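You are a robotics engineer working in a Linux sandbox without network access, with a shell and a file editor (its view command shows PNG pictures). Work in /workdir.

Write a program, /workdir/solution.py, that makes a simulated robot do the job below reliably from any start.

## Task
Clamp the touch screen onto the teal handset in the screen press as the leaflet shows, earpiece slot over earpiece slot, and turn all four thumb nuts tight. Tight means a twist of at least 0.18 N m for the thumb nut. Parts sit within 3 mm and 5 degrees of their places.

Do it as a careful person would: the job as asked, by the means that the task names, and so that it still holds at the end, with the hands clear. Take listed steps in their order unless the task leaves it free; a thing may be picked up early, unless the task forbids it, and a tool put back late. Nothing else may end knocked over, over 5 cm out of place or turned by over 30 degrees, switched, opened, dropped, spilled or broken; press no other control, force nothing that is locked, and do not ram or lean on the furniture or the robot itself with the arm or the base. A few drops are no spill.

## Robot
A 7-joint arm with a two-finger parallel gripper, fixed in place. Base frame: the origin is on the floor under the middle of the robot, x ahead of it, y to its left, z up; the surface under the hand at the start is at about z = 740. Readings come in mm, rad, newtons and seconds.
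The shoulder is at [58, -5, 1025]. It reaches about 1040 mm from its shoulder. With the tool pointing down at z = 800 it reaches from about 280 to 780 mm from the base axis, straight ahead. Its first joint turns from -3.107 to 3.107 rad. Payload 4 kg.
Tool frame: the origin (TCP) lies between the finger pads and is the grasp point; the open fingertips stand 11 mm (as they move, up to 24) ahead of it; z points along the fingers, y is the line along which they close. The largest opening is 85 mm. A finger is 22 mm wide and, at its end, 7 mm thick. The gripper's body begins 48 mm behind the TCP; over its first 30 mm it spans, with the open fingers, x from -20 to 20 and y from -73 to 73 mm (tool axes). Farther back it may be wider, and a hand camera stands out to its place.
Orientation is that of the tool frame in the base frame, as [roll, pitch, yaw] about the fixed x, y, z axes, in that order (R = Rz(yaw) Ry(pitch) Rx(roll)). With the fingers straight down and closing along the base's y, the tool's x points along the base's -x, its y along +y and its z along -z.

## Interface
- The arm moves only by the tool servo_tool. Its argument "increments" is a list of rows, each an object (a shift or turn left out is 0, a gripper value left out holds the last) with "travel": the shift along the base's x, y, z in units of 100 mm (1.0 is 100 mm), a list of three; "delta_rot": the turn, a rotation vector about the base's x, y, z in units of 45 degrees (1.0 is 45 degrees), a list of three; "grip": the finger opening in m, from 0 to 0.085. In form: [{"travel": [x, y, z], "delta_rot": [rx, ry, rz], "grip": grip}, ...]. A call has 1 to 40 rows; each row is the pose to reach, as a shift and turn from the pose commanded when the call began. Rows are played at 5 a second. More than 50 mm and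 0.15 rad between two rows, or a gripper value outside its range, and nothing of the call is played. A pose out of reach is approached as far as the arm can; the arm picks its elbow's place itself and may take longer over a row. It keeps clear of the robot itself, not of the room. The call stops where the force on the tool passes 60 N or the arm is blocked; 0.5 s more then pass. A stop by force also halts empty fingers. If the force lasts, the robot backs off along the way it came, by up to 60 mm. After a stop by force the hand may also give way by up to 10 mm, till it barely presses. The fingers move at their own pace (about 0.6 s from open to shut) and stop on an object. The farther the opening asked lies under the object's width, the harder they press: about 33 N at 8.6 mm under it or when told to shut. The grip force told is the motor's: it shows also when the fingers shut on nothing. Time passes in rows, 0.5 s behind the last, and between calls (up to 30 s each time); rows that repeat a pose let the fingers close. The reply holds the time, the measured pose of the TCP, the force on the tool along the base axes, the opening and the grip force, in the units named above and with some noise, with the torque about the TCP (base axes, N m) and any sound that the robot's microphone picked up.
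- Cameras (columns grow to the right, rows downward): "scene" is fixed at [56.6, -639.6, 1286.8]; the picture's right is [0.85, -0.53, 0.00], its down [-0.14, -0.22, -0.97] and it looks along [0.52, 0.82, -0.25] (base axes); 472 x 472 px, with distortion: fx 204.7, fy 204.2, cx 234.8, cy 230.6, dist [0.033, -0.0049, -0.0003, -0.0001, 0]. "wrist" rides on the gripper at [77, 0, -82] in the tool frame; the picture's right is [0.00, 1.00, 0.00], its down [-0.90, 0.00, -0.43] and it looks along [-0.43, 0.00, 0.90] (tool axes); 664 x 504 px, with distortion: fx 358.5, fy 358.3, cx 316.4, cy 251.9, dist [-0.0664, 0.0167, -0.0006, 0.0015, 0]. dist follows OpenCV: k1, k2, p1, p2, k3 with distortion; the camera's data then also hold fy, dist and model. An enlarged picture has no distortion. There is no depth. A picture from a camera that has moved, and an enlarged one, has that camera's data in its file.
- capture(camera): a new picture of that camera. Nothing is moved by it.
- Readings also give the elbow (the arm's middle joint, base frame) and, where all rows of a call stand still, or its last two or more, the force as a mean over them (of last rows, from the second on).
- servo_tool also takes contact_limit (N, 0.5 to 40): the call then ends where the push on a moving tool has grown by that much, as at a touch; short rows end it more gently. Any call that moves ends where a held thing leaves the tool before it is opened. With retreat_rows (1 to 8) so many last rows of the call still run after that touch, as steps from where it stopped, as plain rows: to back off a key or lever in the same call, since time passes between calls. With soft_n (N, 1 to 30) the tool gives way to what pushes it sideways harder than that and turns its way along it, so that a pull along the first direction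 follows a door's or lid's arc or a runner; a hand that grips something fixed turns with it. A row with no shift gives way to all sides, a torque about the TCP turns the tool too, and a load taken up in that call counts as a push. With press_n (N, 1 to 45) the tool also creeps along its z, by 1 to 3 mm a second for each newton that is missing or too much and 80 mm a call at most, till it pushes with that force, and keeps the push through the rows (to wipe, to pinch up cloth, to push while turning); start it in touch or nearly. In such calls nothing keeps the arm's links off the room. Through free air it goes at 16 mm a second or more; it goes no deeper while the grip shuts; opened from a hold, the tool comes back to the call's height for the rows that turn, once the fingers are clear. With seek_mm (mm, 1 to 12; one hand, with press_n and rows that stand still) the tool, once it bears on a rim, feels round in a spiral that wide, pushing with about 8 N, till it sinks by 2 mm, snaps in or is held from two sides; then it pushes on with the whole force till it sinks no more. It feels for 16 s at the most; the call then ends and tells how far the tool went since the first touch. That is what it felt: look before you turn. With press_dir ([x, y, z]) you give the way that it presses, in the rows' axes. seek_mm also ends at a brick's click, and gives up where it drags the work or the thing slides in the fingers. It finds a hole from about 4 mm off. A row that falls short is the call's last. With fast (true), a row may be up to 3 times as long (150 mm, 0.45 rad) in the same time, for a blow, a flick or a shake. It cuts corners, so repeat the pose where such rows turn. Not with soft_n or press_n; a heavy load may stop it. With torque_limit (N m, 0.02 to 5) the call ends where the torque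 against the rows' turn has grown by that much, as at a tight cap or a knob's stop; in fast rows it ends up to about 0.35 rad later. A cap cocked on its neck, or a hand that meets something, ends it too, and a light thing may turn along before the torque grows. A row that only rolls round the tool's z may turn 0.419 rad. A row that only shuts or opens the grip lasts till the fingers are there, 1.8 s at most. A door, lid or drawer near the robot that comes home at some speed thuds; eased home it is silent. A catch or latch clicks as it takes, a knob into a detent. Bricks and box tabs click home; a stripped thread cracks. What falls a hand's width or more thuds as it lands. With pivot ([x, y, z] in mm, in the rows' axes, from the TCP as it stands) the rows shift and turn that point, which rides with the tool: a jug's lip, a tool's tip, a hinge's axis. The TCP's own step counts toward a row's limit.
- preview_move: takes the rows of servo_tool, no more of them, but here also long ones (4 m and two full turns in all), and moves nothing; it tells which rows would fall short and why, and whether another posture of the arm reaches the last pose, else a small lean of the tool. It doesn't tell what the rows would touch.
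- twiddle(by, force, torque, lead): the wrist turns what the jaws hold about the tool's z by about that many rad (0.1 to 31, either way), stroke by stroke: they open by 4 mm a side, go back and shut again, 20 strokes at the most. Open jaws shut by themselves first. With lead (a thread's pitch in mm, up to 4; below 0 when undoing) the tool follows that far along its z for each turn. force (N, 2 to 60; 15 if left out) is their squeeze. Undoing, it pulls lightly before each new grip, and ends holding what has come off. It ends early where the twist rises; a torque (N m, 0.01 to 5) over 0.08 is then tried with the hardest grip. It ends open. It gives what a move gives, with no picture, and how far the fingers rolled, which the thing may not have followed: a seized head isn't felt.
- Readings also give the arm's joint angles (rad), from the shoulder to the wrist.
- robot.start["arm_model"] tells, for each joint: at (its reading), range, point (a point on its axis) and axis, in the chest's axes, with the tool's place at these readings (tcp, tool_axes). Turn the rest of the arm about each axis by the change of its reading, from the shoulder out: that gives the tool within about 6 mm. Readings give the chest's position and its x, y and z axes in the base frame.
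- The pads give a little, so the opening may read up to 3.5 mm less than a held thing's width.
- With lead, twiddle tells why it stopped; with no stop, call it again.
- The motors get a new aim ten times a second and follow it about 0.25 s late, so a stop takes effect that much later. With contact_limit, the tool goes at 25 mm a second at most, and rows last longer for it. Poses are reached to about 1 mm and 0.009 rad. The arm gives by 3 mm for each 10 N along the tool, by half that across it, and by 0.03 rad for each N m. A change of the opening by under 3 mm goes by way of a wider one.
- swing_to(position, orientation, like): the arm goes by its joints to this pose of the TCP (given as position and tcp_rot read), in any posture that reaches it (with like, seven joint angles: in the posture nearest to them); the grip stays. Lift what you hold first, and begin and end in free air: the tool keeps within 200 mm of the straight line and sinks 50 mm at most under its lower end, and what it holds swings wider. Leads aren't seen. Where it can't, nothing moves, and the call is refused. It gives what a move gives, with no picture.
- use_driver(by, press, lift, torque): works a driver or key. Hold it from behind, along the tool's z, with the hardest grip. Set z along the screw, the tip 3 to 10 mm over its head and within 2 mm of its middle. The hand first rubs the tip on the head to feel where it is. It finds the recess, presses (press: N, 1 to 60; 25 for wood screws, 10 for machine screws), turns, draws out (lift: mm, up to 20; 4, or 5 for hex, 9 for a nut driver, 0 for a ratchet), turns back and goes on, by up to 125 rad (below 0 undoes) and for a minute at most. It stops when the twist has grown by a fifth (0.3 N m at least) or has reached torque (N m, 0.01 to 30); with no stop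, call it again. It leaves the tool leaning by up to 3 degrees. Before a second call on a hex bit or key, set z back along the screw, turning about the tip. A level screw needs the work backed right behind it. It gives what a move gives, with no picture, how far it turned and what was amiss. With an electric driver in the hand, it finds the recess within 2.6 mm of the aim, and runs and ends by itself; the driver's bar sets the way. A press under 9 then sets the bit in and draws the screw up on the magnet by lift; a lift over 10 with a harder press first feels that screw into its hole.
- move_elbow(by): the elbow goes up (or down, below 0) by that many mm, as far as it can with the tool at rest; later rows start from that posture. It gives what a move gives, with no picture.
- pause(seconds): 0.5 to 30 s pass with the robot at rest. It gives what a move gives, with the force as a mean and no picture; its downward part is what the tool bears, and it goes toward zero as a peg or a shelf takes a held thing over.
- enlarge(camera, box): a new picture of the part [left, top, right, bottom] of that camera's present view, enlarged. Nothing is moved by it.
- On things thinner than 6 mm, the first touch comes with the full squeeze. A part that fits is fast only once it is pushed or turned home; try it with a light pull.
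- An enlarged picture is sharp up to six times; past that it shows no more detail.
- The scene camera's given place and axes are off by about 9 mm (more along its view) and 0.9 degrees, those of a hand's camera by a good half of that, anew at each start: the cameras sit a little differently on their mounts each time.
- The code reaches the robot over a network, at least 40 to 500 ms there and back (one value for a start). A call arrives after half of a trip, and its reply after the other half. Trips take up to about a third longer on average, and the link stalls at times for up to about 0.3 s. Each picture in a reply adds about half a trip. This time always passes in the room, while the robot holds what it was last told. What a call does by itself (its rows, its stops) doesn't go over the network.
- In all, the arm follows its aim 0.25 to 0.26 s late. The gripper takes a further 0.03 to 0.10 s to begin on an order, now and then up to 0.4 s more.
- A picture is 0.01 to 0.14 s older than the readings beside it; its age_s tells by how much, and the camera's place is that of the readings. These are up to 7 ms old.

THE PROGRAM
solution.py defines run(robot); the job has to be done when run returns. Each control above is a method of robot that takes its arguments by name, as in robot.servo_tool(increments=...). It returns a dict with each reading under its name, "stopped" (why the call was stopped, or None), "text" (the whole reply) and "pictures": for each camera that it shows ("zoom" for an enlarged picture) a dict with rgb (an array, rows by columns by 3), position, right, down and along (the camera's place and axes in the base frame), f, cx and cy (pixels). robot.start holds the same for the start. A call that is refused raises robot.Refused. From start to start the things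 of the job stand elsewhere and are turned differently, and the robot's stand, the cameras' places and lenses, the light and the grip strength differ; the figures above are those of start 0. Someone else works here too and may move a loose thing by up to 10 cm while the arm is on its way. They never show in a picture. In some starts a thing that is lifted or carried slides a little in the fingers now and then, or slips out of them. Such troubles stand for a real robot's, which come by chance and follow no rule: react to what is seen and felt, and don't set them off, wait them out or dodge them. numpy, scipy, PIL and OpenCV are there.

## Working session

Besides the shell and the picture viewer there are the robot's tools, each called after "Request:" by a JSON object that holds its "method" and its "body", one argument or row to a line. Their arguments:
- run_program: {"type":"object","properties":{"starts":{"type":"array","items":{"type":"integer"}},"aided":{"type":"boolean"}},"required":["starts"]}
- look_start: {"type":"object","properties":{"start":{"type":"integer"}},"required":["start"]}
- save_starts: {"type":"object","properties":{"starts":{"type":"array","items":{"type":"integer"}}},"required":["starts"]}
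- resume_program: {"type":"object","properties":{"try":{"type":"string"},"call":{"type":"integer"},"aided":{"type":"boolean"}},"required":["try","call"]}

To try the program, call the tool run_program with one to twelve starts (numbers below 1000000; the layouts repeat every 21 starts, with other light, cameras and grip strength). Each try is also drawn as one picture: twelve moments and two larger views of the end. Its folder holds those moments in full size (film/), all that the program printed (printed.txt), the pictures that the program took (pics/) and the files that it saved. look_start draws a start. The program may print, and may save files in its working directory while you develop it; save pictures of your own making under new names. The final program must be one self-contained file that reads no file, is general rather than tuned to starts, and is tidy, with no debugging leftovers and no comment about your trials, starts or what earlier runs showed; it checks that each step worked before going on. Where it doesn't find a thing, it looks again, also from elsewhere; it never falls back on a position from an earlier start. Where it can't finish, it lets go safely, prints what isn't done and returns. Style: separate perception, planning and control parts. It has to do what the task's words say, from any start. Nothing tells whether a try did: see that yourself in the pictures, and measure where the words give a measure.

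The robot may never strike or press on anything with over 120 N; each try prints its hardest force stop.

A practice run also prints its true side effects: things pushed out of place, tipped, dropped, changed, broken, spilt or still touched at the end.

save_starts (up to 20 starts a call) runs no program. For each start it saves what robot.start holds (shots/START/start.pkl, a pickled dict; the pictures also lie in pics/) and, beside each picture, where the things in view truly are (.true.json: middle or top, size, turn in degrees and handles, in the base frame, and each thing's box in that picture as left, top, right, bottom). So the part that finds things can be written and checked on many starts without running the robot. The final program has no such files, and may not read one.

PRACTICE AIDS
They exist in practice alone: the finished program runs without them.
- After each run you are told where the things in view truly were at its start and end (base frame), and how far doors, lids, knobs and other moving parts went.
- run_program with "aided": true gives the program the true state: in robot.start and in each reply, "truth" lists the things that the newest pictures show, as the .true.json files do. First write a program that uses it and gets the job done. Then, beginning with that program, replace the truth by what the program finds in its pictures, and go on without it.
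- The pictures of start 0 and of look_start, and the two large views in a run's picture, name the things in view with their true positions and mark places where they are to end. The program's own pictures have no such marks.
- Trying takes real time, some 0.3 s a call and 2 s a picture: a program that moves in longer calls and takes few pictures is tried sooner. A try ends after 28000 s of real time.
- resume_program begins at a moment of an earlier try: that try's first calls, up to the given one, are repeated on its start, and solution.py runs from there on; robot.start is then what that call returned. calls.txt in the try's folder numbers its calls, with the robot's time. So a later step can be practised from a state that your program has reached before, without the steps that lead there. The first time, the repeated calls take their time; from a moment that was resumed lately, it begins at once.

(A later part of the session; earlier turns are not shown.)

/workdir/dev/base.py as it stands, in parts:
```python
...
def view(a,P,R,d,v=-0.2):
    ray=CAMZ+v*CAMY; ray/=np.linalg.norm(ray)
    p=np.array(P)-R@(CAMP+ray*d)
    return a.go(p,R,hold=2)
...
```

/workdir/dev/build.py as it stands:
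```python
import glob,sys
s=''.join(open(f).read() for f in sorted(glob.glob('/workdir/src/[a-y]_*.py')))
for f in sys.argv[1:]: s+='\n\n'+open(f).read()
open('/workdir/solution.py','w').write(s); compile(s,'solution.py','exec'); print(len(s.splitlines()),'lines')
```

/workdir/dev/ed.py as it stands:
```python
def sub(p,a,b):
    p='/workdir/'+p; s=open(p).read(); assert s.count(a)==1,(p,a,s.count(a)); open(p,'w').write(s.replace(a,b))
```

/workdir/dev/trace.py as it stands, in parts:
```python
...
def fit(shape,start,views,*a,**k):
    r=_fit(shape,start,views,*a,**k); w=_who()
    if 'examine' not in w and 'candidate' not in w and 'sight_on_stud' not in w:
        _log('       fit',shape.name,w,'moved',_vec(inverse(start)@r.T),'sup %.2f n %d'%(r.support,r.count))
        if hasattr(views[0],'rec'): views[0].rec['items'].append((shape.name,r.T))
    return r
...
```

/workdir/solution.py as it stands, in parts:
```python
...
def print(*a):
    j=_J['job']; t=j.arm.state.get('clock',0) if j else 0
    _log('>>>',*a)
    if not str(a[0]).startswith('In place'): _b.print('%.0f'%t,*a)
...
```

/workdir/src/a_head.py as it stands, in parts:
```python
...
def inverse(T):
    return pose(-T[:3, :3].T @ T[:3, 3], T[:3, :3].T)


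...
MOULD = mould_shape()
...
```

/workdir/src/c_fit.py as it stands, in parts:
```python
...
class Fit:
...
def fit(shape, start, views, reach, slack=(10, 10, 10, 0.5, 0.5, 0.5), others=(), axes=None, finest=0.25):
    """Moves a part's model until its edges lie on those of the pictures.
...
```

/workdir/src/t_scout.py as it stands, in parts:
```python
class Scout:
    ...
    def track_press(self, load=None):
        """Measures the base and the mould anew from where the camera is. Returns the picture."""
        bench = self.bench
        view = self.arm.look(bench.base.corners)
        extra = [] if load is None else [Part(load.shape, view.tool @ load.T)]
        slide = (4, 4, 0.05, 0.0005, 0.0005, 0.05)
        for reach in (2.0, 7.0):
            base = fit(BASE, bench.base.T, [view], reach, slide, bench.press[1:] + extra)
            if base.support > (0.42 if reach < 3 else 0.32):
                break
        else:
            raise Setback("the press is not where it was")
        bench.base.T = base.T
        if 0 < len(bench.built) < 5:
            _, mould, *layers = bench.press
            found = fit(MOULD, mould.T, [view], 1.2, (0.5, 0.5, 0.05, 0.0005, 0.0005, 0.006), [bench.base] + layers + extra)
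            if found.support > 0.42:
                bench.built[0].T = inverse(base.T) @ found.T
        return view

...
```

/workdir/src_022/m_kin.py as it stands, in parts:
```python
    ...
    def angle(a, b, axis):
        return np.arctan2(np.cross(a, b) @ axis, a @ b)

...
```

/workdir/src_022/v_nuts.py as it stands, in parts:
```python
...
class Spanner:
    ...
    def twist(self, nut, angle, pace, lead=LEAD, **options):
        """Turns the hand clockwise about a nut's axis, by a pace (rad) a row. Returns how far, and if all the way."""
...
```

```bash
cd /workdir && grep -n "arm.bear(0, 12" src/u_hand.py; grep -n "kept within" src/s_arm.py; cat src/b_view.py src/c_fit.py src/d_find.py
```

```text
64:            arm.bear(0, 12.0)
107:        """Shifts the tool until it is pushed up so hard (N) and hardly sideways. Tells if it kept within a way (mm)."""


# ======================================================================================
# Perception
# ======================================================================================

class View:
    """One picture of the hand camera, with what the hand was doing when it was taken."""

    def __init__(self, picture, opening, rig):
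        self.rgb = picture["rgb"]
        self.focal = np.array([picture["f"], picture.get("fy", picture["f"])], float)
        self.centre = np.array([picture["cx"], picture["cy"]], float)
        self.dist = np.array(picture.get("dist", np.zeros(5)), float)
        self.reported = reported_camera(picture)
        self.rig = rig
        self.size = np.array(self.rgb.shape[1::-1])
        self.fingers = finger_solids(round(opening, 1))

    @property
    def camera(self):
        return self.reported @ self.rig.correction

    @property
    def tool(self):
        return self.reported @ inverse(self.rig.mount)

    def project(self, points):
        q = apply(inverse(self.camera), points)
        depth = np.maximum(q[..., 2], 1.0)
        x, y = np.clip(q[..., 0] / depth, -2, 2), np.clip(q[..., 1] / depth, -2, 2)
        k1, k2, p1, p2, k3 = self.dist
        r = x * x + y * y
        bounded = np.minimum(r, 1.6)
        g = 1 + bounded * (k1 + bounded * (k2 + bounded * k3))
        bent = np.stack([x * g + 2 * p1 * x * y + p2 * (r + 2 * x * x),
                         y * g + p1 * (r + 2 * y * y) + 2 * p2 * x * y], axis=-1)
        return bent * self.focal + self.centre

    def rays(self, pixels):
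        """Unit sight lines through pixels, in the camera's frame."""
        K = np.array([[self.focal[0], 0, self.centre[0]], [0, self.focal[1], self.centre[1]], [0, 0, 1]])
        flat = cv2.undistortPoints(np.asarray(pixels, float).reshape(-1, 1, 2), K, self.dist).reshape(-1, 2)
        return unit(at_height(flat, 1))

    def inside(self, pixels, margin=3):
        return np.all((pixels > margin) & (pixels < self.size - 1 - margin), axis=-1)

    def finger_mask(self):
        mask = np.zeros(self.rgb.shape[:2], np.uint8)
        for solid in self.fingers:
            outline = cv2.convexHull(self.project(apply(self.tool, solid.corners)).astype(np.int32))
            cv2.fillConvexPoly(mask, outline, 1)
        return cv2.dilate(mask, np.ones((25, 25), np.uint8))

    def sees(self, points, others=()):
        """Whether each point is in the picture and hidden neither by the fingers nor by other things."""
        seen = self.inside(self.project(points))
        eye = self.camera[:3, 3]
        for solids, T in [(self.fingers, self.tool)] + [(part.shape.solids, part.T) for part in others]:
            back = inverse(T)
            local, local_eye = apply(back, points), apply(back, eye)
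            for solid in solids:
                seen &= ~solid.hides(local, local_eye, grow=0.6 if solids is self.fingers else 0.0)
        return seen

    def colours(self, points):
        columns, rows = np.rint(self.project(points)).astype(int).T
        return self.rgb[rows, columns]

    def from_above(self, grid):
        """The picture resampled on a grid of points, the pixels it came from, and where it is valid."""
        pixels = self.project(grid).astype(np.float32)
        image = cv2.remap(self.rgb, pixels, None, cv2.INTER_LINEAR, borderMode=cv2.BORDER_REPLICATE)
        covered = cv2.remap(self.finger_mask(), pixels, None, cv2.INTER_NEAREST)
        return image, pixels, self.inside(pixels) & (covered == 0)

    def tensor_at(self, pixels, blur):
        """The colour gradient's structure tensor at a grid of pixels, in contrast per blur width."""
        low = np.clip(pixels.min(axis=(0, 1)) - 3 * blur - 2, 0, self.size - 1).astype(int) // 48 * 48
        high = np.clip(pixels.max(axis=(0, 1)) + 3 * blur + 2, 0, self.size - 1).astype(int) // 48 * 48 + 48
        return cv2.remap(tensor_tile(self, blur, *low, *high), np.float32(pixels - low), None, cv2.INTER_LINEAR)


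def tensor_tile(view, blur, left, top, right, bottom):
    return structure_tensor(view.rgb[top:bottom, left:right], blur)


def reported_camera(picture):
    u, _, vt = np.linalg.svd(np.c_[picture["right"], picture["down"], picture["along"]])
    return pose(picture["position"], u @ vt)


def structure_tensor(rgb, blur):
    mix = np.array([[0.3, 0.4, 0.3], [0.8, -0.8, 0], [0.45, 0.45, -0.9]], np.float32)
    level = cv2.GaussianBlur(cv2.transform(np.log(rgb.astype(np.float32) + 25), mix), (0, 0), blur)
    gain = 2.5 * np.hypot(blur, 0.8) / 8
    gx, gy = (cv2.Sobel(level, cv2.CV_32F, *order, scale=gain) for order in ((1, 0), (0, 1)))
    return np.dstack([cv2.transform(a * b, np.ones((1, 3), np.float32)) for a, b in ((gx, gx), (gx, gy), (gy, gy))])


def level_grid(low, high, step, z):
    x, y = np.meshgrid(np.arange(low[0], high[0], step), np.arange(low[1], high[1], step))
    return np.dstack([x, y, np.full_like(x, z, dtype=float)])


@dataclass
class Rig:
    """The hand camera: its stated place on the tool, and the correction that its pictures call for."""
    mount: np.ndarray
    correction: np.ndarray = field(default_factory=pose)
    samples: int = 0

    def note(self, mount):
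        """Averages the stated place over the readings."""
        self.samples += 1
        self.mount = between(self.mount, mount, 1 / self.samples)


def top_features(view, z):
    """Corner features of the view as seen from above: places on the level z, sight lines, descriptors."""
    middle = view.camera[:3, 3] + view.camera[:3, 2] * (z - view.camera[2, 3]) / view.camera[2, 2]
    step = np.linalg.norm(middle - view.camera[:3, 3]) / view.focal[0] * 0.75
    grid = level_grid(middle - 440 * step, middle + 440 * step, step, z)
    image, pixels, valid = view.from_above(grid)
    grey = cv2.cvtColor(image, cv2.COLOR_RGB2GRAY)
    sift = cv2.SIFT_create(contrastThreshold=0.008, enable_precise_upscale=True)
    found = sift.detect(grey, cv2.erode(valid.astype(np.uint8), np.ones((15, 15), np.uint8)))
    found = sorted({k.pt: k for k in found if k.size < 14}.values(), key=lambda k: -k.response)[:1500]
    if len(found) < 2:
        return None
    for k in found:
        k.angle = 0
    found, descriptors = sift.compute(grey, found)
    spots = np.array([k.pt for k in found])
    places = at_height(grid[0, 0, :2] + spots * step, z)
    return places, view.rays(view.project(places)), descriptors


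def best_matches(a, b, allowed):
    """Index pairs of descriptors that are each other's clear best among the allowed pairs."""
    cost = np.sqrt(np.maximum((a * a).sum(1)[:, None] + (b * b).sum(1)[None] - 2 * a @ b.T, 0))
    cost[~allowed] = 1e3
    best, ranked = cost.argmin(axis=1), np.partition(cost, 1, axis=1)
    good = (ranked[:, 0] < 250) & (ranked[:, 0] < 0.75 * ranked[:, 1])
    good &= cost.argmin(axis=0)[best] == np.arange(len(a))
    return np.nonzero(good)[0], best[good]


def cross_rays(eye_a, ray_a, eye_b, ray_b):
    """Where pairs of sight lines come closest, and by how much they miss each other (mm at 250 mm)."""
    normal = np.cross(ray_a, ray_b)
    length = np.linalg.norm(normal, axis=1) + 1e-9
    span = eye_b - eye_a
    reach_a, reach_b = ((np.cross(span, ray) * normal).sum(axis=1) / length ** 2 for ray in (ray_b, ray_a))
    miss = (normal * span).sum(axis=1) / length
    return eye_a + ray_a * reach_a[:, None], miss * 350 / np.maximum(np.hypot(reach_a, reach_b), 100)


def calibrate(views, rig, z):
    """Sets the camera correction under which the sight lines to common features meet. Returns these points."""
    features = [(view, top_features(view, z)) for view in views]
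    rows = []
    for (va, a), (vb, b) in itertools.combinations([f for f in features if f[1] is not None], 2):
        if np.linalg.norm(va.reported[:3, 3] - vb.reported[:3, 3]) > 40:
            near = np.hypot(*(a[0][:, None, k] - b[0][None, :, k] for k in (0, 1))) < 28
            rows += [(va.reported, a[1][i], vb.reported, b[1][j]) for i, j in zip(*best_matches(a[2], b[2], near))]
    if len(rows) < 40:
        return np.zeros((0, 3))
    cam_a, ray_a, cam_b, ray_b = (np.array(column) for column in zip(*rows))
    spread = np.array([5, 5, 5, 0.008, 0.008, 0.008])

    def meet(x):
        A, B = (cam @ pose(x[:3], turn(x[3:])) for cam in (cam_a, cam_b))
        return cross_rays(A[:, :3, 3], np.einsum("nij,nj->ni", A[:, :3, :3], ray_a),
                          B[:, :3, 3], np.einsum("nij,nj->ni", B[:, :3, :3], ray_b))

    x = np.zeros(6)
    for width in (4.0, 1.5, 0.6, 0.3):
        x = least_squares(lambda x: np.r_[meet(x)[1], 0.3 * width * x / spread], x,
                          loss="cauchy", f_scale=width, x_scale=spread).x
    rig.correction = pose(x[:3], turn(x[3:]))
    points, miss = meet(x)
    return points[np.abs(miss) < 0.5]


def table_height(points, expected):
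    """The lowest level near the expected one that many of the points lie on."""
    levels = expected + np.arange(-20, 20, 0.5)
    counts = (np.abs(points[:, 2, None] - levels) < 1).sum(axis=0)
    level = levels[np.argmax(counts >= 0.3 * counts.max())]
    return float(np.median(points[np.abs(points[:, 2] - level - 0.5) < 2, 2]))


@dataclass
class Leaflet:
    """The sheet that stands at the back. Its x points into it and its y along its foot."""
    T: np.ndarray
    half_width: float

    def intrusion(self, points):
        """How far the deepest of the points lies behind the sheet; below 0 in front of it or beside it."""
        local = apply(inverse(self.T), points)
        return np.max(local[..., 0] - 2 * np.maximum(np.abs(local[..., 1]) - self.half_width, 0))


def find_leaflet(views, table):
    """Fits a leaning plane to the features that stand well over the table in a row of views. None without one."""
    sift, features, points = cv2.SIFT_create(contrastThreshold=0.015), [], [np.zeros((0, 3))]
    for view in views:
        found, descriptors = sift.detectAndCompute(cv2.cvtColor(view.rgb, cv2.COLOR_RGB2GRAY), 1 - view.finger_mask())
        if len(found) > 1:
            features.append((view.camera[:3, 3], view.rays([k.pt for k in found]) @ view.camera[:3, :3].T, descriptors))
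    for (eye_a, rays_a, a), (eye_b, rays_b, b) in zip(features, features[1:]):
        i, j = best_matches(a, b, np.abs(unit(np.cross(eye_b - eye_a, rays_a)) @ rays_b.T) < 0.005)
        points.append(cross_rays(eye_a, rays_a[i], eye_b, rays_b[j])[0])
    points = np.vstack(points)
    points = points[(points[:, 2] > table + 20) & (points[:, 2] < table + 260)]
    if len(points) < 15:
        return None
    sheet = points[:0]
    for yaw, lean in itertools.product(np.arange(-90, 135) * DEG, np.arange(10, 41, 5) * DEG):
        depth = points @ turn(UP * yaw) @ [np.cos(lean), 0, -np.sin(lean)]
        near = np.abs(depth[:, None] - depth) < 3.5
        sheet = max(sheet, points[near[near.sum(axis=1).argmax()]], key=len)
    if len(sheet) < 15:
        return None
    middle = sheet.mean(axis=0)
    normal = np.linalg.svd(sheet - middle)[2][2]
    normal *= np.sign(normal[:2] @ middle[:2])
    along = unit(np.cross(UP, normal))
    left, right = np.percentile((sheet - middle) @ along, (4, 96))
    return Leaflet(pose(middle + along * (left + right) / 2, np.c_[normal, along, np.cross(normal, along)]),
                   min((right - left) / 2 + 70, 250))


BLURS = (0.8, 1.2, 1.8, 2.7, 4.0, 6.0, 9.0)


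@dataclass
class Fit:
    T: np.ndarray
    support: float
    count: int


def edge_profiles(view, points, tangents, reach):
    """Edge strength across each model edge, for offsets up to three times reach (mm) to either side."""
    pixels = view.project(points)
    ahead = view.project(points + 0.2 * tangents) - pixels
    normals = unit(ahead[:, ::-1] * (1, -1))
    scale = view.focal[0] / np.median(apply(inverse(view.camera), points)[:, 2])
    reach = max(reach, 0.8 / scale)
    blur = min(BLURS, key=lambda b: abs(np.log(b / (0.4 * reach * scale))))
    offsets = np.linspace(-3, 3, 25) * reach
    probes = pixels[:, None] + normals[:, None] * (offsets * scale)[None, :, None]
    xx, xy, yy = np.moveaxis(view.tensor_at(probes, blur), 2, 0)
    nx, ny = normals[:, :1], normals[:, 1:]
    across = np.maximum(xx * nx * nx + 2 * xy * nx * ny + yy * ny * ny, 0)
    strength = np.sqrt(across) * (across / (xx + yy + 1e-7)) ** 3
    return strength, offsets, normals, scale, reach


def nearest_edges(strength, offsets, reach):
    """For each profile the offset of its most likely edge, and the trust in it."""
    left, middle, right = strength[:, :-2], strength[:, 1:-1], strength[:, 2:]
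    merit = np.where((middle >= left) & (middle > right), middle / (middle + 0.12), 0)
    merit = merit * np.exp(-0.5 * (offsets[1:-1] / (1.2 * reach)) ** 2)
    rows, k = np.arange(len(merit)), merit.argmax(axis=1)
    a, b, c = left[rows, k], middle[rows, k], right[rows, k]
    fine = np.clip(0.5 * (a - c) / np.minimum(a - 2 * b + c, -1e-9), -0.5, 0.5)
    return offsets[k + 1] + fine * (offsets[1] - offsets[0]), merit[rows, k]


def visible_edges(shape, T, view, others):
    points, tangents, weights = shape.edges(apply(inverse(T), view.camera[:3, 3]))
    seen = view.sees(apply(T, points), others)
    return points[seen], tangents[seen], weights[seen]


def fit(shape, start, views, reach, slack=(10, 10, 10, 0.5, 0.5, 0.5), others=(), axes=None, finest=0.25):
    """Moves a part's model until its edges lie on those of the pictures.

    reach is how far (mm) edges are sought at first. slack is the expected departure from the start,
    as shifts along and turns about the given axes, or the part's own.
    """
    T, middle = start.copy(), pose(UP * shape.size[2] / 2)
    frame = np.kron(np.eye(2), np.eye(3) if axes is None else start[:3, :3].T @ axes)
    stiffness = frame / np.square(slack) @ frame.T
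    support, count = 0.0, 0
    while True:
        edges = [(view, *visible_edges(shape, T, view, others)) for view in views]
        edges = [edge for edge in edges if len(edge[1]) > 8]
        if not edges:
            return Fit(T, 0.0, 0)
        for _ in range(3):
            off = inverse(start @ middle) @ T @ middle
            H, g = stiffness, -stiffness @ np.r_[off[:3, 3], turn_vector(off)]
            trusts = []
            for view, local, tangents, weights in edges:
                points, tangents = apply(T, local), tangents @ T[:3, :3].T
                strength, offsets, normals, scale, used = edge_profiles(view, points, tangents, reach)
                error, trust = nearest_edges(strength, offsets, used)
                moved = view.project(points[:, None] + 0.1 * T[:3, :3].T) - view.project(points)[:, None]
                slope = (moved * normals[:, None]).sum(axis=2) / (0.1 * scale)
                J = np.c_[slope, np.cross(local - middle[:3, 3], slope)]
                w = weights * trust / (4 * used ** 2)
                H, g = H + (J.T * w) @ J, g + (J.T * w) @ error
                trusts.append((trust, weights))
            step = np.linalg.solve(H, g)
            T = T @ middle @ pose(step[:3], turn(step[3:])) @ inverse(middle)
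        trust, weights = (np.concatenate(column) for column in zip(*trusts))
        support, count = np.average(trust, weights=weights), len(trust)
        if reach <= finest:
            return Fit(T, support, count)
        reach = max(0.6 * reach, finest)


class Mosaic:
    """Views fused into one picture from above, at the height of the parts' tops."""

    STEP = 1.5

    def __init__(self, views, low, high, z):
        self.low, self.z = np.array(low, float), z
        grid = level_grid(low, high, self.STEP, z)
        colour, total = np.zeros(grid.shape, np.float32), np.full(grid.shape[:2], 1e-9, np.float32)
        edges = np.zeros(grid.shape[:2], np.complex64)
        for view in views:
            image, _, valid = view.from_above(grid)
            sight = view.camera[:3, 3] - grid
            distance = np.linalg.norm(sight, axis=2)
            fade = np.minimum(cv2.distanceTransform(valid.astype(np.uint8), cv2.DIST_L1, 3) / 10, 1)
            weight = (fade * (sight[..., 2] / distance) ** 6 * (300 / distance) ** 2).astype(np.float32)
            xx, xy, yy = np.moveaxis(structure_tensor(image, 0.8), 2, 0)
            strength = np.sqrt(xx + yy)
            edges += weight * (xx - yy + 2j * xy) / (strength * (strength + 0.15) + 1e-6)
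            colour += weight[..., None] * image
            total += weight
        self.colour, self.edges, self.seen = colour / total[..., None], edges / total, total > 0.01

    def cells(self, points):
        cells = np.rint((np.asarray(points)[..., :2] - self.low) / self.STEP).astype(int)
        return np.clip(cells[..., 1], 0, self.seen.shape[0] - 1), np.clip(cells[..., 0], 0, self.seen.shape[1] - 1)

    def candidates(self, shape, count):
        """The flat poses at which the outline of a shape's top matches best."""
        top = np.abs(shape.points[:, 2] - shape.size[2]) < 1
        size = [fft.next_fast_len(n) for n in self.seen.shape]
        spectrum = fft.fft2(ndimage.gaussian_filter(self.edges * self.seen, 0.7), size)
        steps = 1 if shape.symmetry > 2 else int(shape.radius * 1.6 / shape.symmetry)
        best, angles = np.zeros(size, np.float32), np.zeros(size, np.float32)
        for yaw in np.arange(steps) * 2 * np.pi / shape.symmetry / steps:
            R = turn(UP * yaw)
            cells = np.rint(shape.points[top] @ R.T / self.STEP).astype(int)
            tangents = shape.tangents[top] @ R.T
            template = np.zeros(size, np.complex64)
            np.add.at(template, (cells[:, 1], cells[:, 0]),
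                      -shape.weights[top] * (tangents[:, 0] + 1j * tangents[:, 1]) ** 2)
            score = fft.ifft2(spectrum * np.conj(fft.fft2(template))).real / shape.weights[top].sum()
            angles[score > best] = yaw
            best = np.maximum(best, score)
        return [flat_pose(*place, self.z - shape.size[2], angles[cell]) for cell, place in self.peaks(best, 0.2, count)]

    def blobs(self, shape, count):
        """The places where a patch of a round part's size and colour stands out from all round it."""
        blur = 0.25 * shape.radius / self.STEP
        tinted = np.any([tint.holds(self.colour) for tint in shape.marks[0][1]], axis=0).reshape(self.seen.shape)
        level = cv2.GaussianBlur(np.log(self.colour + 25), (0, 0), blur)
        steps = np.rint(circle(1.6 * shape.radius / self.STEP, sides=8)).astype(int)
        contrasts = [np.linalg.norm(level - np.roll(level, step, axis=(0, 1)), axis=2) for step in steps]
        score = np.sort(contrasts, axis=0)[1] * cv2.GaussianBlur(np.float32(tinted & self.seen), (0, 0), blur)
        return [place for _, place in self.peaks(score, 0.06, count)]

    def peaks(self, score, least, count):
        """The cells and places of the highest peaks of a score."""
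        cells = np.argwhere((score == ndimage.maximum_filter(score, 11)) & (score > least))
        cells = cells[np.argsort(-score[tuple(cells.T)])[:count]]
        return [(tuple(cell), self.low + self.STEP * cell[::-1]) for cell in cells]
```

```bash
cd /workdir && cat src/m_kin.py src/n_plan.py
```

```text
# ======================================================================================
# Planning
# ======================================================================================

SHOULDER = np.array([60.0, 0.0, 1025.0])
UPPER_ARM, FOREARM, HAND = 420.8, 314.4, 309.5
REACH = 728.0


def downward(yaw):
    """The tool's axes with the fingers straight down and the camera on the side that yaw names."""
    return turn(UP * yaw) @ np.diag([1.0, -1.0, -1.0])


def bearing(point):
    """Azimuth of a point about the shoulder, and its level distance from it."""
    x, y = np.asarray(point)[:2] - SHOULDER[:2]
    return np.arctan2(y, x), np.hypot(x, y)


def stretch(T):
    """Distance from the shoulder to the wrist for a tool pose."""
    return np.linalg.norm(T[..., :3, 3] - HAND * T[..., :3, 2] - SHOULDER, axis=-1)


def joint_angles(T):
    """The arm's joint angles for a tool pose, with the elbow up."""
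    wrist = T[:3, 3] - HAND * T[:3, 2] - SHOULDER
    d, azimuth = np.linalg.norm(wrist), np.arctan2(wrist[1], wrist[0])
    outward = np.array([np.cos(azimuth), np.sin(azimuth), 0])
    elbow = np.arccos(np.clip((d * d - UPPER_ARM ** 2 - FOREARM ** 2) / (2 * UPPER_ARM * FOREARM), -1, 1))
    lift = np.arccos(wrist[2] / d) - np.arctan2(FOREARM * np.sin(elbow), UPPER_ARM + FOREARM * np.cos(elbow))
    forearm = np.sin(lift + elbow) * outward + np.cos(lift + elbow) * UP
    hinge = unit(np.cross(forearm, T[:3, 2]))

    def angle(a, b, axis):
        return np.arctan2(np.cross(a, b) @ axis, a @ b)

    return np.array([azimuth, lift, 0, elbow, angle(np.cross(UP, outward), hinge, -forearm),
                     np.arccos(np.clip(forearm @ T[:3, 2], -1, 1)), angle(hinge, -T[:3, 1], -T[:3, 2])])


def to_polar(T):
    """A tool pose as azimuth, distance, height, and yaw and lean relative to the azimuth."""
    azimuth, distance = bearing(T[:3, 3])
    lean = swing(-UP, T[:3, 2])
    x = turn(-lean) @ T[:3, 0]
    return np.array([azimuth, distance, T[2, 3], wrap(np.arctan2(x[1], x[0]) - azimuth),
                     *(turn(-UP * azimuth) @ lean)[:2]])


def from_polar(azimuth, distance, z, yaw=0.0, side_lean=0.0, back_lean=0.0):
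    R = turn(UP * azimuth) @ turn([side_lean, back_lean, 0]) @ downward(yaw)
    return pose((SHOULDER[0] + distance * np.cos(azimuth), SHOULDER[1] + distance * np.sin(azimuth), z), R)


def strain(T, reach=REACH):
    """How awkward a tool pose is for the arm; infinite where it can't be held."""
    length = stretch(T)
    if length > reach:
        return np.inf
    q, yaw = joint_angles(T), to_polar(T)[3]
    if q[3] > 2.4 or abs(q[4]) > 1.7 or not 0.35 < q[5] < 1.9 or max(abs(q[6]), abs(yaw), 1.5 * abs(q[6] - yaw)) > 2.8:
        return np.inf
    lean = np.arccos(np.clip(-T[2, 2], -1, 1))
    return (lean / 0.5) ** 2 + 0.3 * (q[6] / 2) ** 4 + max(length - 705, 0) / 50


def within_reach(T):
    """The pose, drawn in towards the shoulder if it is too far."""
    wrist = T[:3, 3] - HAND * T[:3, 2] - SHOULDER
    excess = np.hypot(*wrist[:2]) - np.sqrt(max(REACH ** 2 - wrist[2] ** 2, 0))
    return shifted(T, -max(excess, 0) * unit(wrist * (1, 1, 0)))


def path(a, b):
    """Poses that lead round the shoulder from one polar pose to another."""
    d = b - a
    length = abs(d[0]) * max(a[1], b[1]) + np.hypot(d[1], d[2])
    angle = abs(d[0] + d[3]) + np.hypot(d[4], d[5]) + abs(d[0]) * max(np.hypot(*a[4:]), np.hypot(*b[4:]))
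    count = max(1, int(np.ceil(max(length / 40, angle / 0.13))))
    return [from_polar(*(a + d * k / count)) for k in range(count + 1)]


def aloft(T, outline, bench):
    """The nearest pose at which the outline of the hand and its load clears the press and the leaflet."""
    T = shifted(T, UP * max(bench.table + STUD_TOP + 28 - apply(T, outline)[:, 2].min(), 0))
    excess = bench.intrusion(apply(T, outline)) + 15
    if excess > 0:
        T = shifted(T, -excess * unit(bench.leaflet.T[:3, 0] * (1, 1, 0)))
    return within_reach(T)


def viewpoints(point, mount, height, offsets):
    """Tool poses from which the camera faces a point; offsets move it outward and to the left."""
    azimuth, distance = bearing(point)
    R = from_polar(azimuth, distance, 0, back_lean=-np.clip((distance - 560) / 7, 0, 38) * DEG)[:3, :3]
    return [within_reach(shifted(facing(point, R, mount, height), turn(UP * azimuth) @ (*offset, 0)))
            for offset in offsets]


def facing(point, R, mount, height):
    """The tool pose with these axes and at this height that shows a point in the picture, clear of the fingers."""
    camera, ray = R @ mount[:3, 3], R @ (mount[:3, 2] - 0.2 * mount[:3, 1])
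    return pose(point + ray * (height + camera[2] - point[2]) / ray[2] - camera, R)


def survey_poses(mount, table):
    """Four rounds of views: over the table, out to its back, from nearer, and about one spot."""
    over = [from_polar(az * DEG, 530, table + 260, 100 * DEG) for az in (0, 21, 42, 63, 84, 103)]
    out = [from_polar(az * DEG, 650, table + 230, back_lean=-32 * DEG) for az in (92, 75, 58, 41, 24, 7, -10)]
    near = [from_polar(az * DEG, 500, table + 150, -100 * DEG) for az in (-20, 0, 20, 40, 60, 80)]
    spot = from_polar(40 * DEG, 520, table)[:3, 3]
    stances = ((-90, 0, 0), (-90, -25, 0), (-30, 20, -20), (30, -20, -20), (90, 25, 0), (120, 0, 0), (120, -20, 0), (0, 0, 0))
    about = [facing(spot, from_polar(40 * DEG, 520, 0, *np.radians(stance))[:3, :3], mount, table + 135)
             for stance in stances]
    return over, out, near, about


@dataclass(eq=False)
class Seat:
    """A part's place in the base's frame, and the height at which it meets what guides it there."""
    shape: Shape
    T: np.ndarray
    entry: float
    label: str


def leaflet_steps():
    """The seats in the order of the leaflet."""
    seats = [Seat(MOULD, pose(UP * 16), 24, "the mould on its pins")]
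    seats += [Seat(shape, pose(UP * z), 44, f"the {shape.name} in the mould")
              for shape, z in ((HANDSET, 24), (SCREEN, 31), (PAD, 34), (PLATE, 40))]
    seats += [Seat(BAR, flat_pose(x, 0, 50, np.pi / 2), STUD_TOP, f"clamp bar {k}") for k, x in ((1, 38), (2, -38))]
    return seats + [Seat(shape, flat_pose(x, y, z), STUD_TOP, f"{shape.name} {k}")
                    for shape, z in ((COLLAR, 62), (NUT, 71)) for k, (x, y) in enumerate(STUDS, 1)]


def equal_poses(shape, T):
    """The poses that look the same as this one."""
    count = 24 if shape.round else shape.symmetry
    return [spun(T, 2 * np.pi * k / count) for k in range(count)]


def nearest_equal(shape, place, T):
    """Of the poses in which a part fills a place, the one nearest to a pose."""
    if shape.round:
        return pose(place[:3, 3], turn(swing(T[:3, 2], place[:3, 2])) @ T[:3, :3])
    return min(equal_poses(shape, place), key=lambda equal: gap(equal, T)[1])


def fills(part, place):
    """Whether a part lies in a place, well within what the job allows. A nut may be anywhere on the thread."""
    if part.shape is NUT:
        place = place @ pose(UP * np.clip((inverse(place) @ part.T)[2, 3], -1, 6.5))
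    distance, angle = gap(part.T, nearest_equal(part.shape, place, part.T))
    return distance < 2.2 and angle < (5 if part.shape.round else 3) * DEG


def hand_pose(shape, middle, underside, heading, pitch):
    """The tool pose that grips a part at a point, with the fingers closing level across the heading."""
    R = turn(UP * heading) @ turn([0, pitch, 0]) @ downward(0)
    anchor = np.array([7 * np.tanh(pitch / 0.35), 0, fingertip(shape.grip_width) - 4])
    slope = abs(np.sin(pitch))
    lowest = underside + shape.grip_height - (4 * slope if shape.size[2] < 8 else 0)
    height = lowest + slope * (11 - abs(anchor[0])) + 4 * np.cos(pitch)
    return pose(np.r_[middle[:2], height] - R @ anchor, R)


def touches(tool, opening, tops, margin):
    """Whether the hand, coming down to a pose, passes within a margin of things whose tops are these points."""
    lowest = apply(tool, hand_corners(opening))[:, 2].min()
    tops = tops[(tops[:, 2] > lowest - margin) & (np.linalg.norm(tops[:, :2] - tool[:2, 3], axis=1) < 150)]
    local, below = apply(inverse(tool), tops), -1e5 * tool[2, :3]
    return len(tops) > 0 and any(solid.hides(local, below, margin).any() for solid in hand_solids(opening))


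def crowding(tool, opening, tops, bench, least):
    """A cost for how closely the hand passes other things; infinite under the least margin."""
    corners = apply(tool, hand_corners(opening))
    palm = min(apply(tool, solid.corners)[:, 2].min() for solid in PALM)
    if bench.intrusion(corners) > -6 or palm < bench.table + 22 or touches(tool, opening, tops, least):
        return np.inf
    return 0.8 * touches(tool, opening, tops, least + 2.5)


def release_height(shape, held, target):
    """How far over its target a part has to be let go for the fingertips to stay off what it is to lie on."""
    tip, y = fingertip(shape.grip_width), shape.grip_width / 2
    tips = apply(target @ inverse(held), at_height(box(-11, 11, -y, y), tip))
    return max(Part(shape, target).bottom + 0.4 - tips[:, 2].min(), 0.0)


def release_opening(shape):
    return shape.grip_width + 9


def placing_cost(shape, held, target, tops, bench):
    """The cost of setting a held part down at a target from above."""
    tool, bottom = shifted(target @ inverse(held), UP * release_height(shape, held, target)), Part(shape, target).bottom
    cost = max(strain(tool), strain(shifted(tool, UP * (bench.table + STUD_TOP + 15 - bottom))))
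    if np.isfinite(cost):
        cost += crowding(tool, release_opening(shape), tops[tops[:, 2] > bottom + 1], bench, 4.0)
    return cost


def can_place(shape, held, target, bench):
    """Whether a planned placing is still possible with the part as it now lies in the fingers."""
    tool, opening = shifted(target @ inverse(held), UP * release_height(shape, held, target)), release_opening(shape)
    tops = bench.tops()
    return (stretch(tool) < REACH + 5 and bench.intrusion(apply(tool, hand_corners(opening))) < 0
            and not touches(tool, opening, tops[tops[:, 2] > target[2, 3] + 1], 1.5))


@dataclass
class Grasp:
    tool: np.ndarray
    opening: float
    held: np.ndarray  # the part in the tool frame, squared by the pads
    cost: float
    target: np.ndarray = None


PITCHES = np.radians([0, 6, -6, 11, -11, 16, -16, 21, -21, 27, -27, 33, -33, 39, -39, 46, -46, 53, -53, 60, -60])


def grasps(part, pitches, exact):
    """The grasps that the arm can reach. Exact ones leave the part as it lies; others may let the pads square it."""
    shape, T = part.shape, part.T
    level = abs(T[2, 2])
    first = np.arctan2(T[1, 2], T[0, 2]) if shape.round and level < 0.98 else yaw_of(T)
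    headings = first + np.linspace(0, 2 * np.pi, 24 if shape.round else 2, endpoint=False)
    skews = [0] if shape.round or exact else np.radians([0, 7, -7, 14, -14])
    offsets = [0] if shape.round else [0, 8, -8, 16, -16, 24, -24]
    for heading, skew, offset in itertools.product(headings, skews, offsets):
        across = turn(UP * (heading + skew))[:, 1]
        roll = abs(across @ T[:3, 2])
        if (exact and (roll > 0.06 or tilt_of(T) > 7 * DEG)) or (shape.round and roll > 0.2):
            continue
        if shape.round:
            x = unit(np.cross(across, T[:3, 2]))
            squared = pose(T[:3, 3], np.c_[x, np.cross(T[:3, 2], x), T[:3, 2]])
        else:
            squared = turned_about(T, part.middle, swing(T[:3, 1], across * np.sign(across @ T[:3, 1])))
        middle = part.middle + offset * T[:3, 0]
        underside = middle[2] - (shape.size[1] / 2 if level < 0.5 else shape.size[2] / 2 * level)
        width = (shape.grip_width + 22 * abs(np.sin(skew))) / np.cos(skew) + (0 if shape.round else roll * shape.size[2])
        for pitch in pitches:
            tool = hand_pose(shape, middle, underside, heading + skew, pitch)
            if stretch(tool) < REACH:
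                cost = max(strain(tool), strain(shifted(tool, UP * 55)))
                cost += (offset / 20) ** 2 + (skew / 0.12) ** 2 + (5 * roll if shape.round else 0)
                if np.isfinite(cost):
                    for slack, extra in ((13, 0.0), (7, 0.7)):
                        yield Grasp(tool, width + slack, inverse(tool) @ squared, cost + extra)


def plan_transfer(part, targets, bench, exact, pitches=PITCHES):
    """The best grasp of a part together with one of its targets; None if there is no way."""
    tops, standing = bench.tops(), bench.tops(but=part)
    best, known = None, {}
    for grasp in sorted(grasps(part, pitches, exact), key=lambda g: g.cost):
        if best is not None and grasp.cost >= best.cost:
            break
        key = grasp.held.round(2).tobytes()
        if key not in known:
            known[key] = best_target(part.shape, grasp.held, targets, standing, bench)
        cost, grasp.target = known[key]
        grasp.cost += cost
        if grasp.cost < (np.inf if best is None else best.cost):
            grasp.cost += crowding(grasp.tool, grasp.opening, tops, bench, 1.2)
            if grasp.cost < (np.inf if best is None else best.cost):
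                best = grasp
    return best


def best_target(shape, held, targets, tops, bench):
    """The cheapest of the targets for a held part, after its cost."""
    best = (np.inf, None)
    for least, target in sorted(((strain(T @ inverse(held)), T) for T in targets), key=lambda pair: pair[0]):
        if least >= best[0]:
            break
        best = min(best, (placing_cost(shape, held, target, tops, bench), target), key=lambda pair: pair[0])
    return best


def parking_places(shape, bench, count=24):
    """Level poses on plain, free parts of the table, within easy reach."""
    others = KDTree(np.vstack([part.skin[:, :2] for part in bench.parts]))
    half = shape.size[:2] / 2 + (14 if shape.round else np.array([8, 14]))
    footprint = at_height(patch(box(-half[0], half[0], -half[1], half[1]), 5), 0)
    places = []
    for azimuth, distance in itertools.product(np.arange(-20, 100, 2.5) * DEG, range(380, 661, 20)):
        for yaw in [0] if shape.round else np.radians([45, 90, 135]):
            T = flat_pose(*from_polar(azimuth, distance, 0)[:2, 3], bench.table, azimuth + yaw)
            points = apply(T, footprint)
            if bench.floor_plan.distance(points).max() < 0:
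                room = others.query(points[:, :2], distance_upper_bound=30)[0].min()
                if room > 6:
                    colours = bench.mosaic.colour[bench.mosaic.cells(points)]
                    spread = np.ptp(np.percentile(colours, (2, 98), axis=0), axis=0).max() / (colours.mean() + 20)
                    places.append((spread + 0.01 * max(30 - room, 0) + abs(distance - 540) / 2000, T))
    places = [T for _, T in sorted(places, key=lambda pair: pair[0])]
    if shape.round:
        return [T for place in places[:12:3] for T in equal_poses(shape, place)]
    return [spun(T, flip) for T in places[:count // 2] for flip in (0, np.pi)]


def rim_places(shape, places):
    """Poses on the rim at the places, from which a second grasp can set a round part upright."""
    rims = [shape.on_rim(T) for T in places if abs(wrap(yaw_of(T) - bearing(T[:3, 3])[0])) < 80 * DEG]
    return [spun(T, flip) for T in rims for flip in (0, np.pi)]


@dataclass
class Stroke:
    """How the hand turns a nut: its lean, and the headings (in the seat's frame) that it turns from and to."""
    pitch: float
    start: float
    end: float

    def tool(self, nut, heading):
        return nut @ hand_pose(NUT, np.zeros(3), 0, heading, self.pitch)

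    def beginning(self, angle):
        """The heading from which to turn by an angle, or as far as one stroke goes."""
        return min((self.start + self.end + angle) / 2, self.start)

    def heading(self, nut, tool):
        middle = (self.start + self.end) / 2
        return middle + wrap(yaw_of(inverse(nut) @ tool) - middle)


def plan_stroke(seat, bench):
    """The longest clockwise stroke at a seat with the least lean; None if the seat is out of reach."""
    headings = bearing(seat[:3, 3])[0] - yaw_of(seat) + np.linspace(2.05, -2.05, 83)
    for pitch in -np.radians([0, 6, 11, 16, 21, 27]):
        tools = [Stroke(pitch, 0, 0).tool(seat, heading) for heading in headings]
        free = [np.isfinite(strain(T, REACH - 10)) and bench.intrusion(apply(T, hand_corners(40))) < -6 for T in tools]
        run = max((list(group) for good, group in itertools.groupby(range(len(free)), free.__getitem__) if good),
                  key=len, default=[0])
        if headings[run[0]] - headings[run[-1]] > 1.9:
            return Stroke(pitch, headings[run[0]], headings[run[-1]])
    return None
```

```bash
cd /workdir && awk 'length>120{print FILENAME":"FNR": "length": "$0}' src/*.py; python3 dev/build.py; cat > dev/unused.py <<'E'
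import ast,re,collections
src=open('/workdir/solution.py').read(); t=ast.parse(src)
names=collections.Counter(re.findall(r'[A-Za-z_]\w*',re.sub(r'""".*?"""|#[^\n]*','',src,flags=re.S)))
print('once:',[n for n in set(x.name for x in ast.walk(t) if isinstance(x,(ast.FunctionDef,ast.ClassDef)))|set(x.id for x in ast.walk(t) if isinstance(x,ast.Name) and isinstance(x.ctx,ast.Store))|set(x.attr for x in ast.walk(t) if isinstance(x,ast.Attribute) and isinstance(x.ctx,ast.Store))|set(a.asname or a.name for x in ast.walk(t) if isinstance(x,(ast.Import,ast.ImportFrom)) for a in x.names) if names[n]<2])
for f in ast.walk(t):
    if isinstance(f,ast.FunctionDef):
        st={x.id for x in ast.walk(f) if isinstance(x,ast.Name) and isinstance(x.ctx,ast.Store)}|{a.arg for a in f.args.args}
        ld={x.id for x in ast.walk(f) if isinstance(x,ast.Name) and isinstance(x.ctx,ast.Load)}
        u=st-ld-{'_','self'}
        if u: print(f.name,u)
E
python3 dev/unused.py; grep -n "\.count\b\|\.origin\|\.entry\|\.walls" solution.py | head -20
```

```text
src/a_head.py:126: 121:     axes = [np.linspace(low, high, int((high - low) / spacing) + 2) for low, high in zip(outline.min(0), outline.max(0))]
src/m_kin.py:116: 126:     stances = ((-90, 0, 0), (-90, -25, 0), (-30, 20, -20), (30, -20, -20), (90, 25, 0), (120, 0, 0), (120, -20, 0), (0, 0, 0))
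src/n_plan.py:130: 121:         width = (shape.grip_width + 22 * abs(np.sin(skew))) / np.cos(skew) + (0 if shape.round else roll * shape.size[2])
src/t_scout.py:112: 124:             found = fit(MOULD, mould.T, [view], 1.2, (0.5, 0.5, 0.05, 0.0005, 0.0005, 0.006), [bench.base] + layers + extra)
src/v_nuts.py:71: 121:         """Brings the open fingers round a nut, ready to turn it by an angle. Returns the stroke and the nut's height."""
src/v_nuts.py:104: 121:             turned, whole = self.twist(nut, min(angle - total, start - stroke.end), min(pace, quick), torque_limit=limit)
1992 lines
once: []
top_features {'pixels'}
194:        self.solids, self.walls, self.marks = [], [], []
225:            self.walls.append((outline, np.arange(low + self.spacing, high - self.spacing / 2, self.spacing), wall))
235:        for outline, heights, weight in self.walls:
1583:        self.origin = None  # where it lay
1626:        self.load, self.origin = Part(shape, held), part.T
1658:            places = parking_places(shape, bench) + equal_poses(shape, self.origin)
1660:        target = self.origin if target is None else target
1696:        entry = shifted(tool, place[:3, 2] * (seat.entry + 3 + drop - seat.T[2, 3]))
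```

```bash
cd /workdir && grep -n "track_press(" solution.py; cat > dev/e2.py <<'E'
from ed import sub
sub('src/a_head.py','''    axes = [np.linspace(low, high, int((high - low) / spacing) + 2) for low, high in zip(outline.min(0), outline.max(0))]
''','''    ends = zip(outline.min(axis=0), outline.max(axis=0))
    axes = [np.linspace(low, high, int((high - low) / spacing) + 2) for low, high in ends]
''')
sub('src/m_kin.py','''(90, 25, 0), (120, 0, 0), (120, -20, 0), (0, 0, 0))''','''(90, 25, 0),
               (120, 0, 0), (120, -20, 0), (0, 0, 0))''')
sub('src/n_plan.py','''        width = (shape.grip_width + 22 * abs(np.sin(skew))) / np.cos(skew) + (0 if shape.round else roll * shape.size[2])
''','''        width = (shape.grip_width + 22 * abs(np.sin(skew))) / np.cos(skew)
        width += 0 if shape.round else roll * shape.size[2]
''')
sub('src/t_scout.py','''            found = fit(MOULD, mould.T, [view], 1.2, (0.5, 0.5, 0.05, 0.0005, 0.0005, 0.006), [bench.base] + layers + extra)
            if found.support > 0.42:
                bench.built[0].T = inverse(base.T) @ found.T
        return view
''','''            play = (0.5, 0.5, 0.05, 0.0005, 0.0005, 0.006)
            found = fit(MOULD, mould.T, [view], 1.2, play, [bench.base] + layers + extra)
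            if found.support > 0.42:
                bench.built[0].T = inverse(base.T) @ found.T
''')
sub('src/t_scout.py','''from where the camera is. Returns the picture."""''','''from where the camera is."""''')
sub('src/v_nuts.py','''"""Brings the open fingers round a nut, ready to turn it by an angle. Returns the stroke and the nut's height."""''','''"""Brings the open fingers round a nut, to turn it by an angle. Returns the stroke and the nut's height."""''')
sub('src/v_nuts.py','''            turned, whole = self.twist(nut, min(angle - total, start - stroke.end), min(pace, quick), torque_limit=limit)
''','''            sweep = min(angle - total, start - stroke.end)
            turned, whole = self.twist(nut, sweep, min(pace, quick), torque_limit=limit)
''')
sub('src/b_view.py','''"""The picture resampled on a grid of points, the pixels it came from, and where it is valid."""''','''"""The picture resampled on a grid of points, and where it is valid."""''')
sub('src/b_view.py','return image, pixels, self.inside','return image, self.inside')
sub('src/b_view.py','image, pixels, valid = view.from_above','image, valid = view.from_above')
sub('src/d_find.py','image, _, valid = view.from_above','image, valid = view.from_above')
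sub('src/c_fit.py','''    support: float
    count: int
''','''    support: float  # how well the pictures bear out the model's edges, from 0 to 1
''')
sub('src/c_fit.py','''    support, count = 0.0, 0
''','')
sub('src/c_fit.py','return Fit(T, 0.0, 0)','return Fit(T, 0.0)')
sub('src/c_fit.py','''        trust, weights = (np.concatenate(column) for column in zip(*trusts))
        support, count = np.average(trust, weights=weights), len(trust)
        if reach <= finest:
            return Fit(T, support, count)
''','''        if reach <= finest:
            trust, weights = (np.concatenate(column) for column in zip(*trusts))
            return Fit(T, np.average(trust, weights=weights))
''')
sub('dev/trace.py',"'sup %.2f n %d'%(r.support,r.count))","'sup %.2f'%r.support)")
sub('dev/trace.py',"if 'examine' not in w and","if 'examine' not in w and 'fallen' not in w and")
E
cd dev && python3 e2.py && cd .. && python3 dev/build.py && awk 'length>120' solution.py && python3 dev/unused.py && grep -n "from_above" -r dev/*.py | head; python3 dev/build.py dev/trace.py; cp -r src src_024
```

```text
1534:    def track_press(self, load=None):
1690:        self.scout.track_press(self.load)
1787:                self.scout.track_press()
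1799:        self.scout.track_press()
1844:        self.scout.track_press()
1993 lines
once: []
dev/e2.py:29:sub('src/b_view.py','image, pixels, valid = view.from_above','image, valid = view.from_above')
dev/e2.py:30:sub('src/d_find.py','image, _, valid = view.from_above','image, valid = view.from_above')
2090 lines
```

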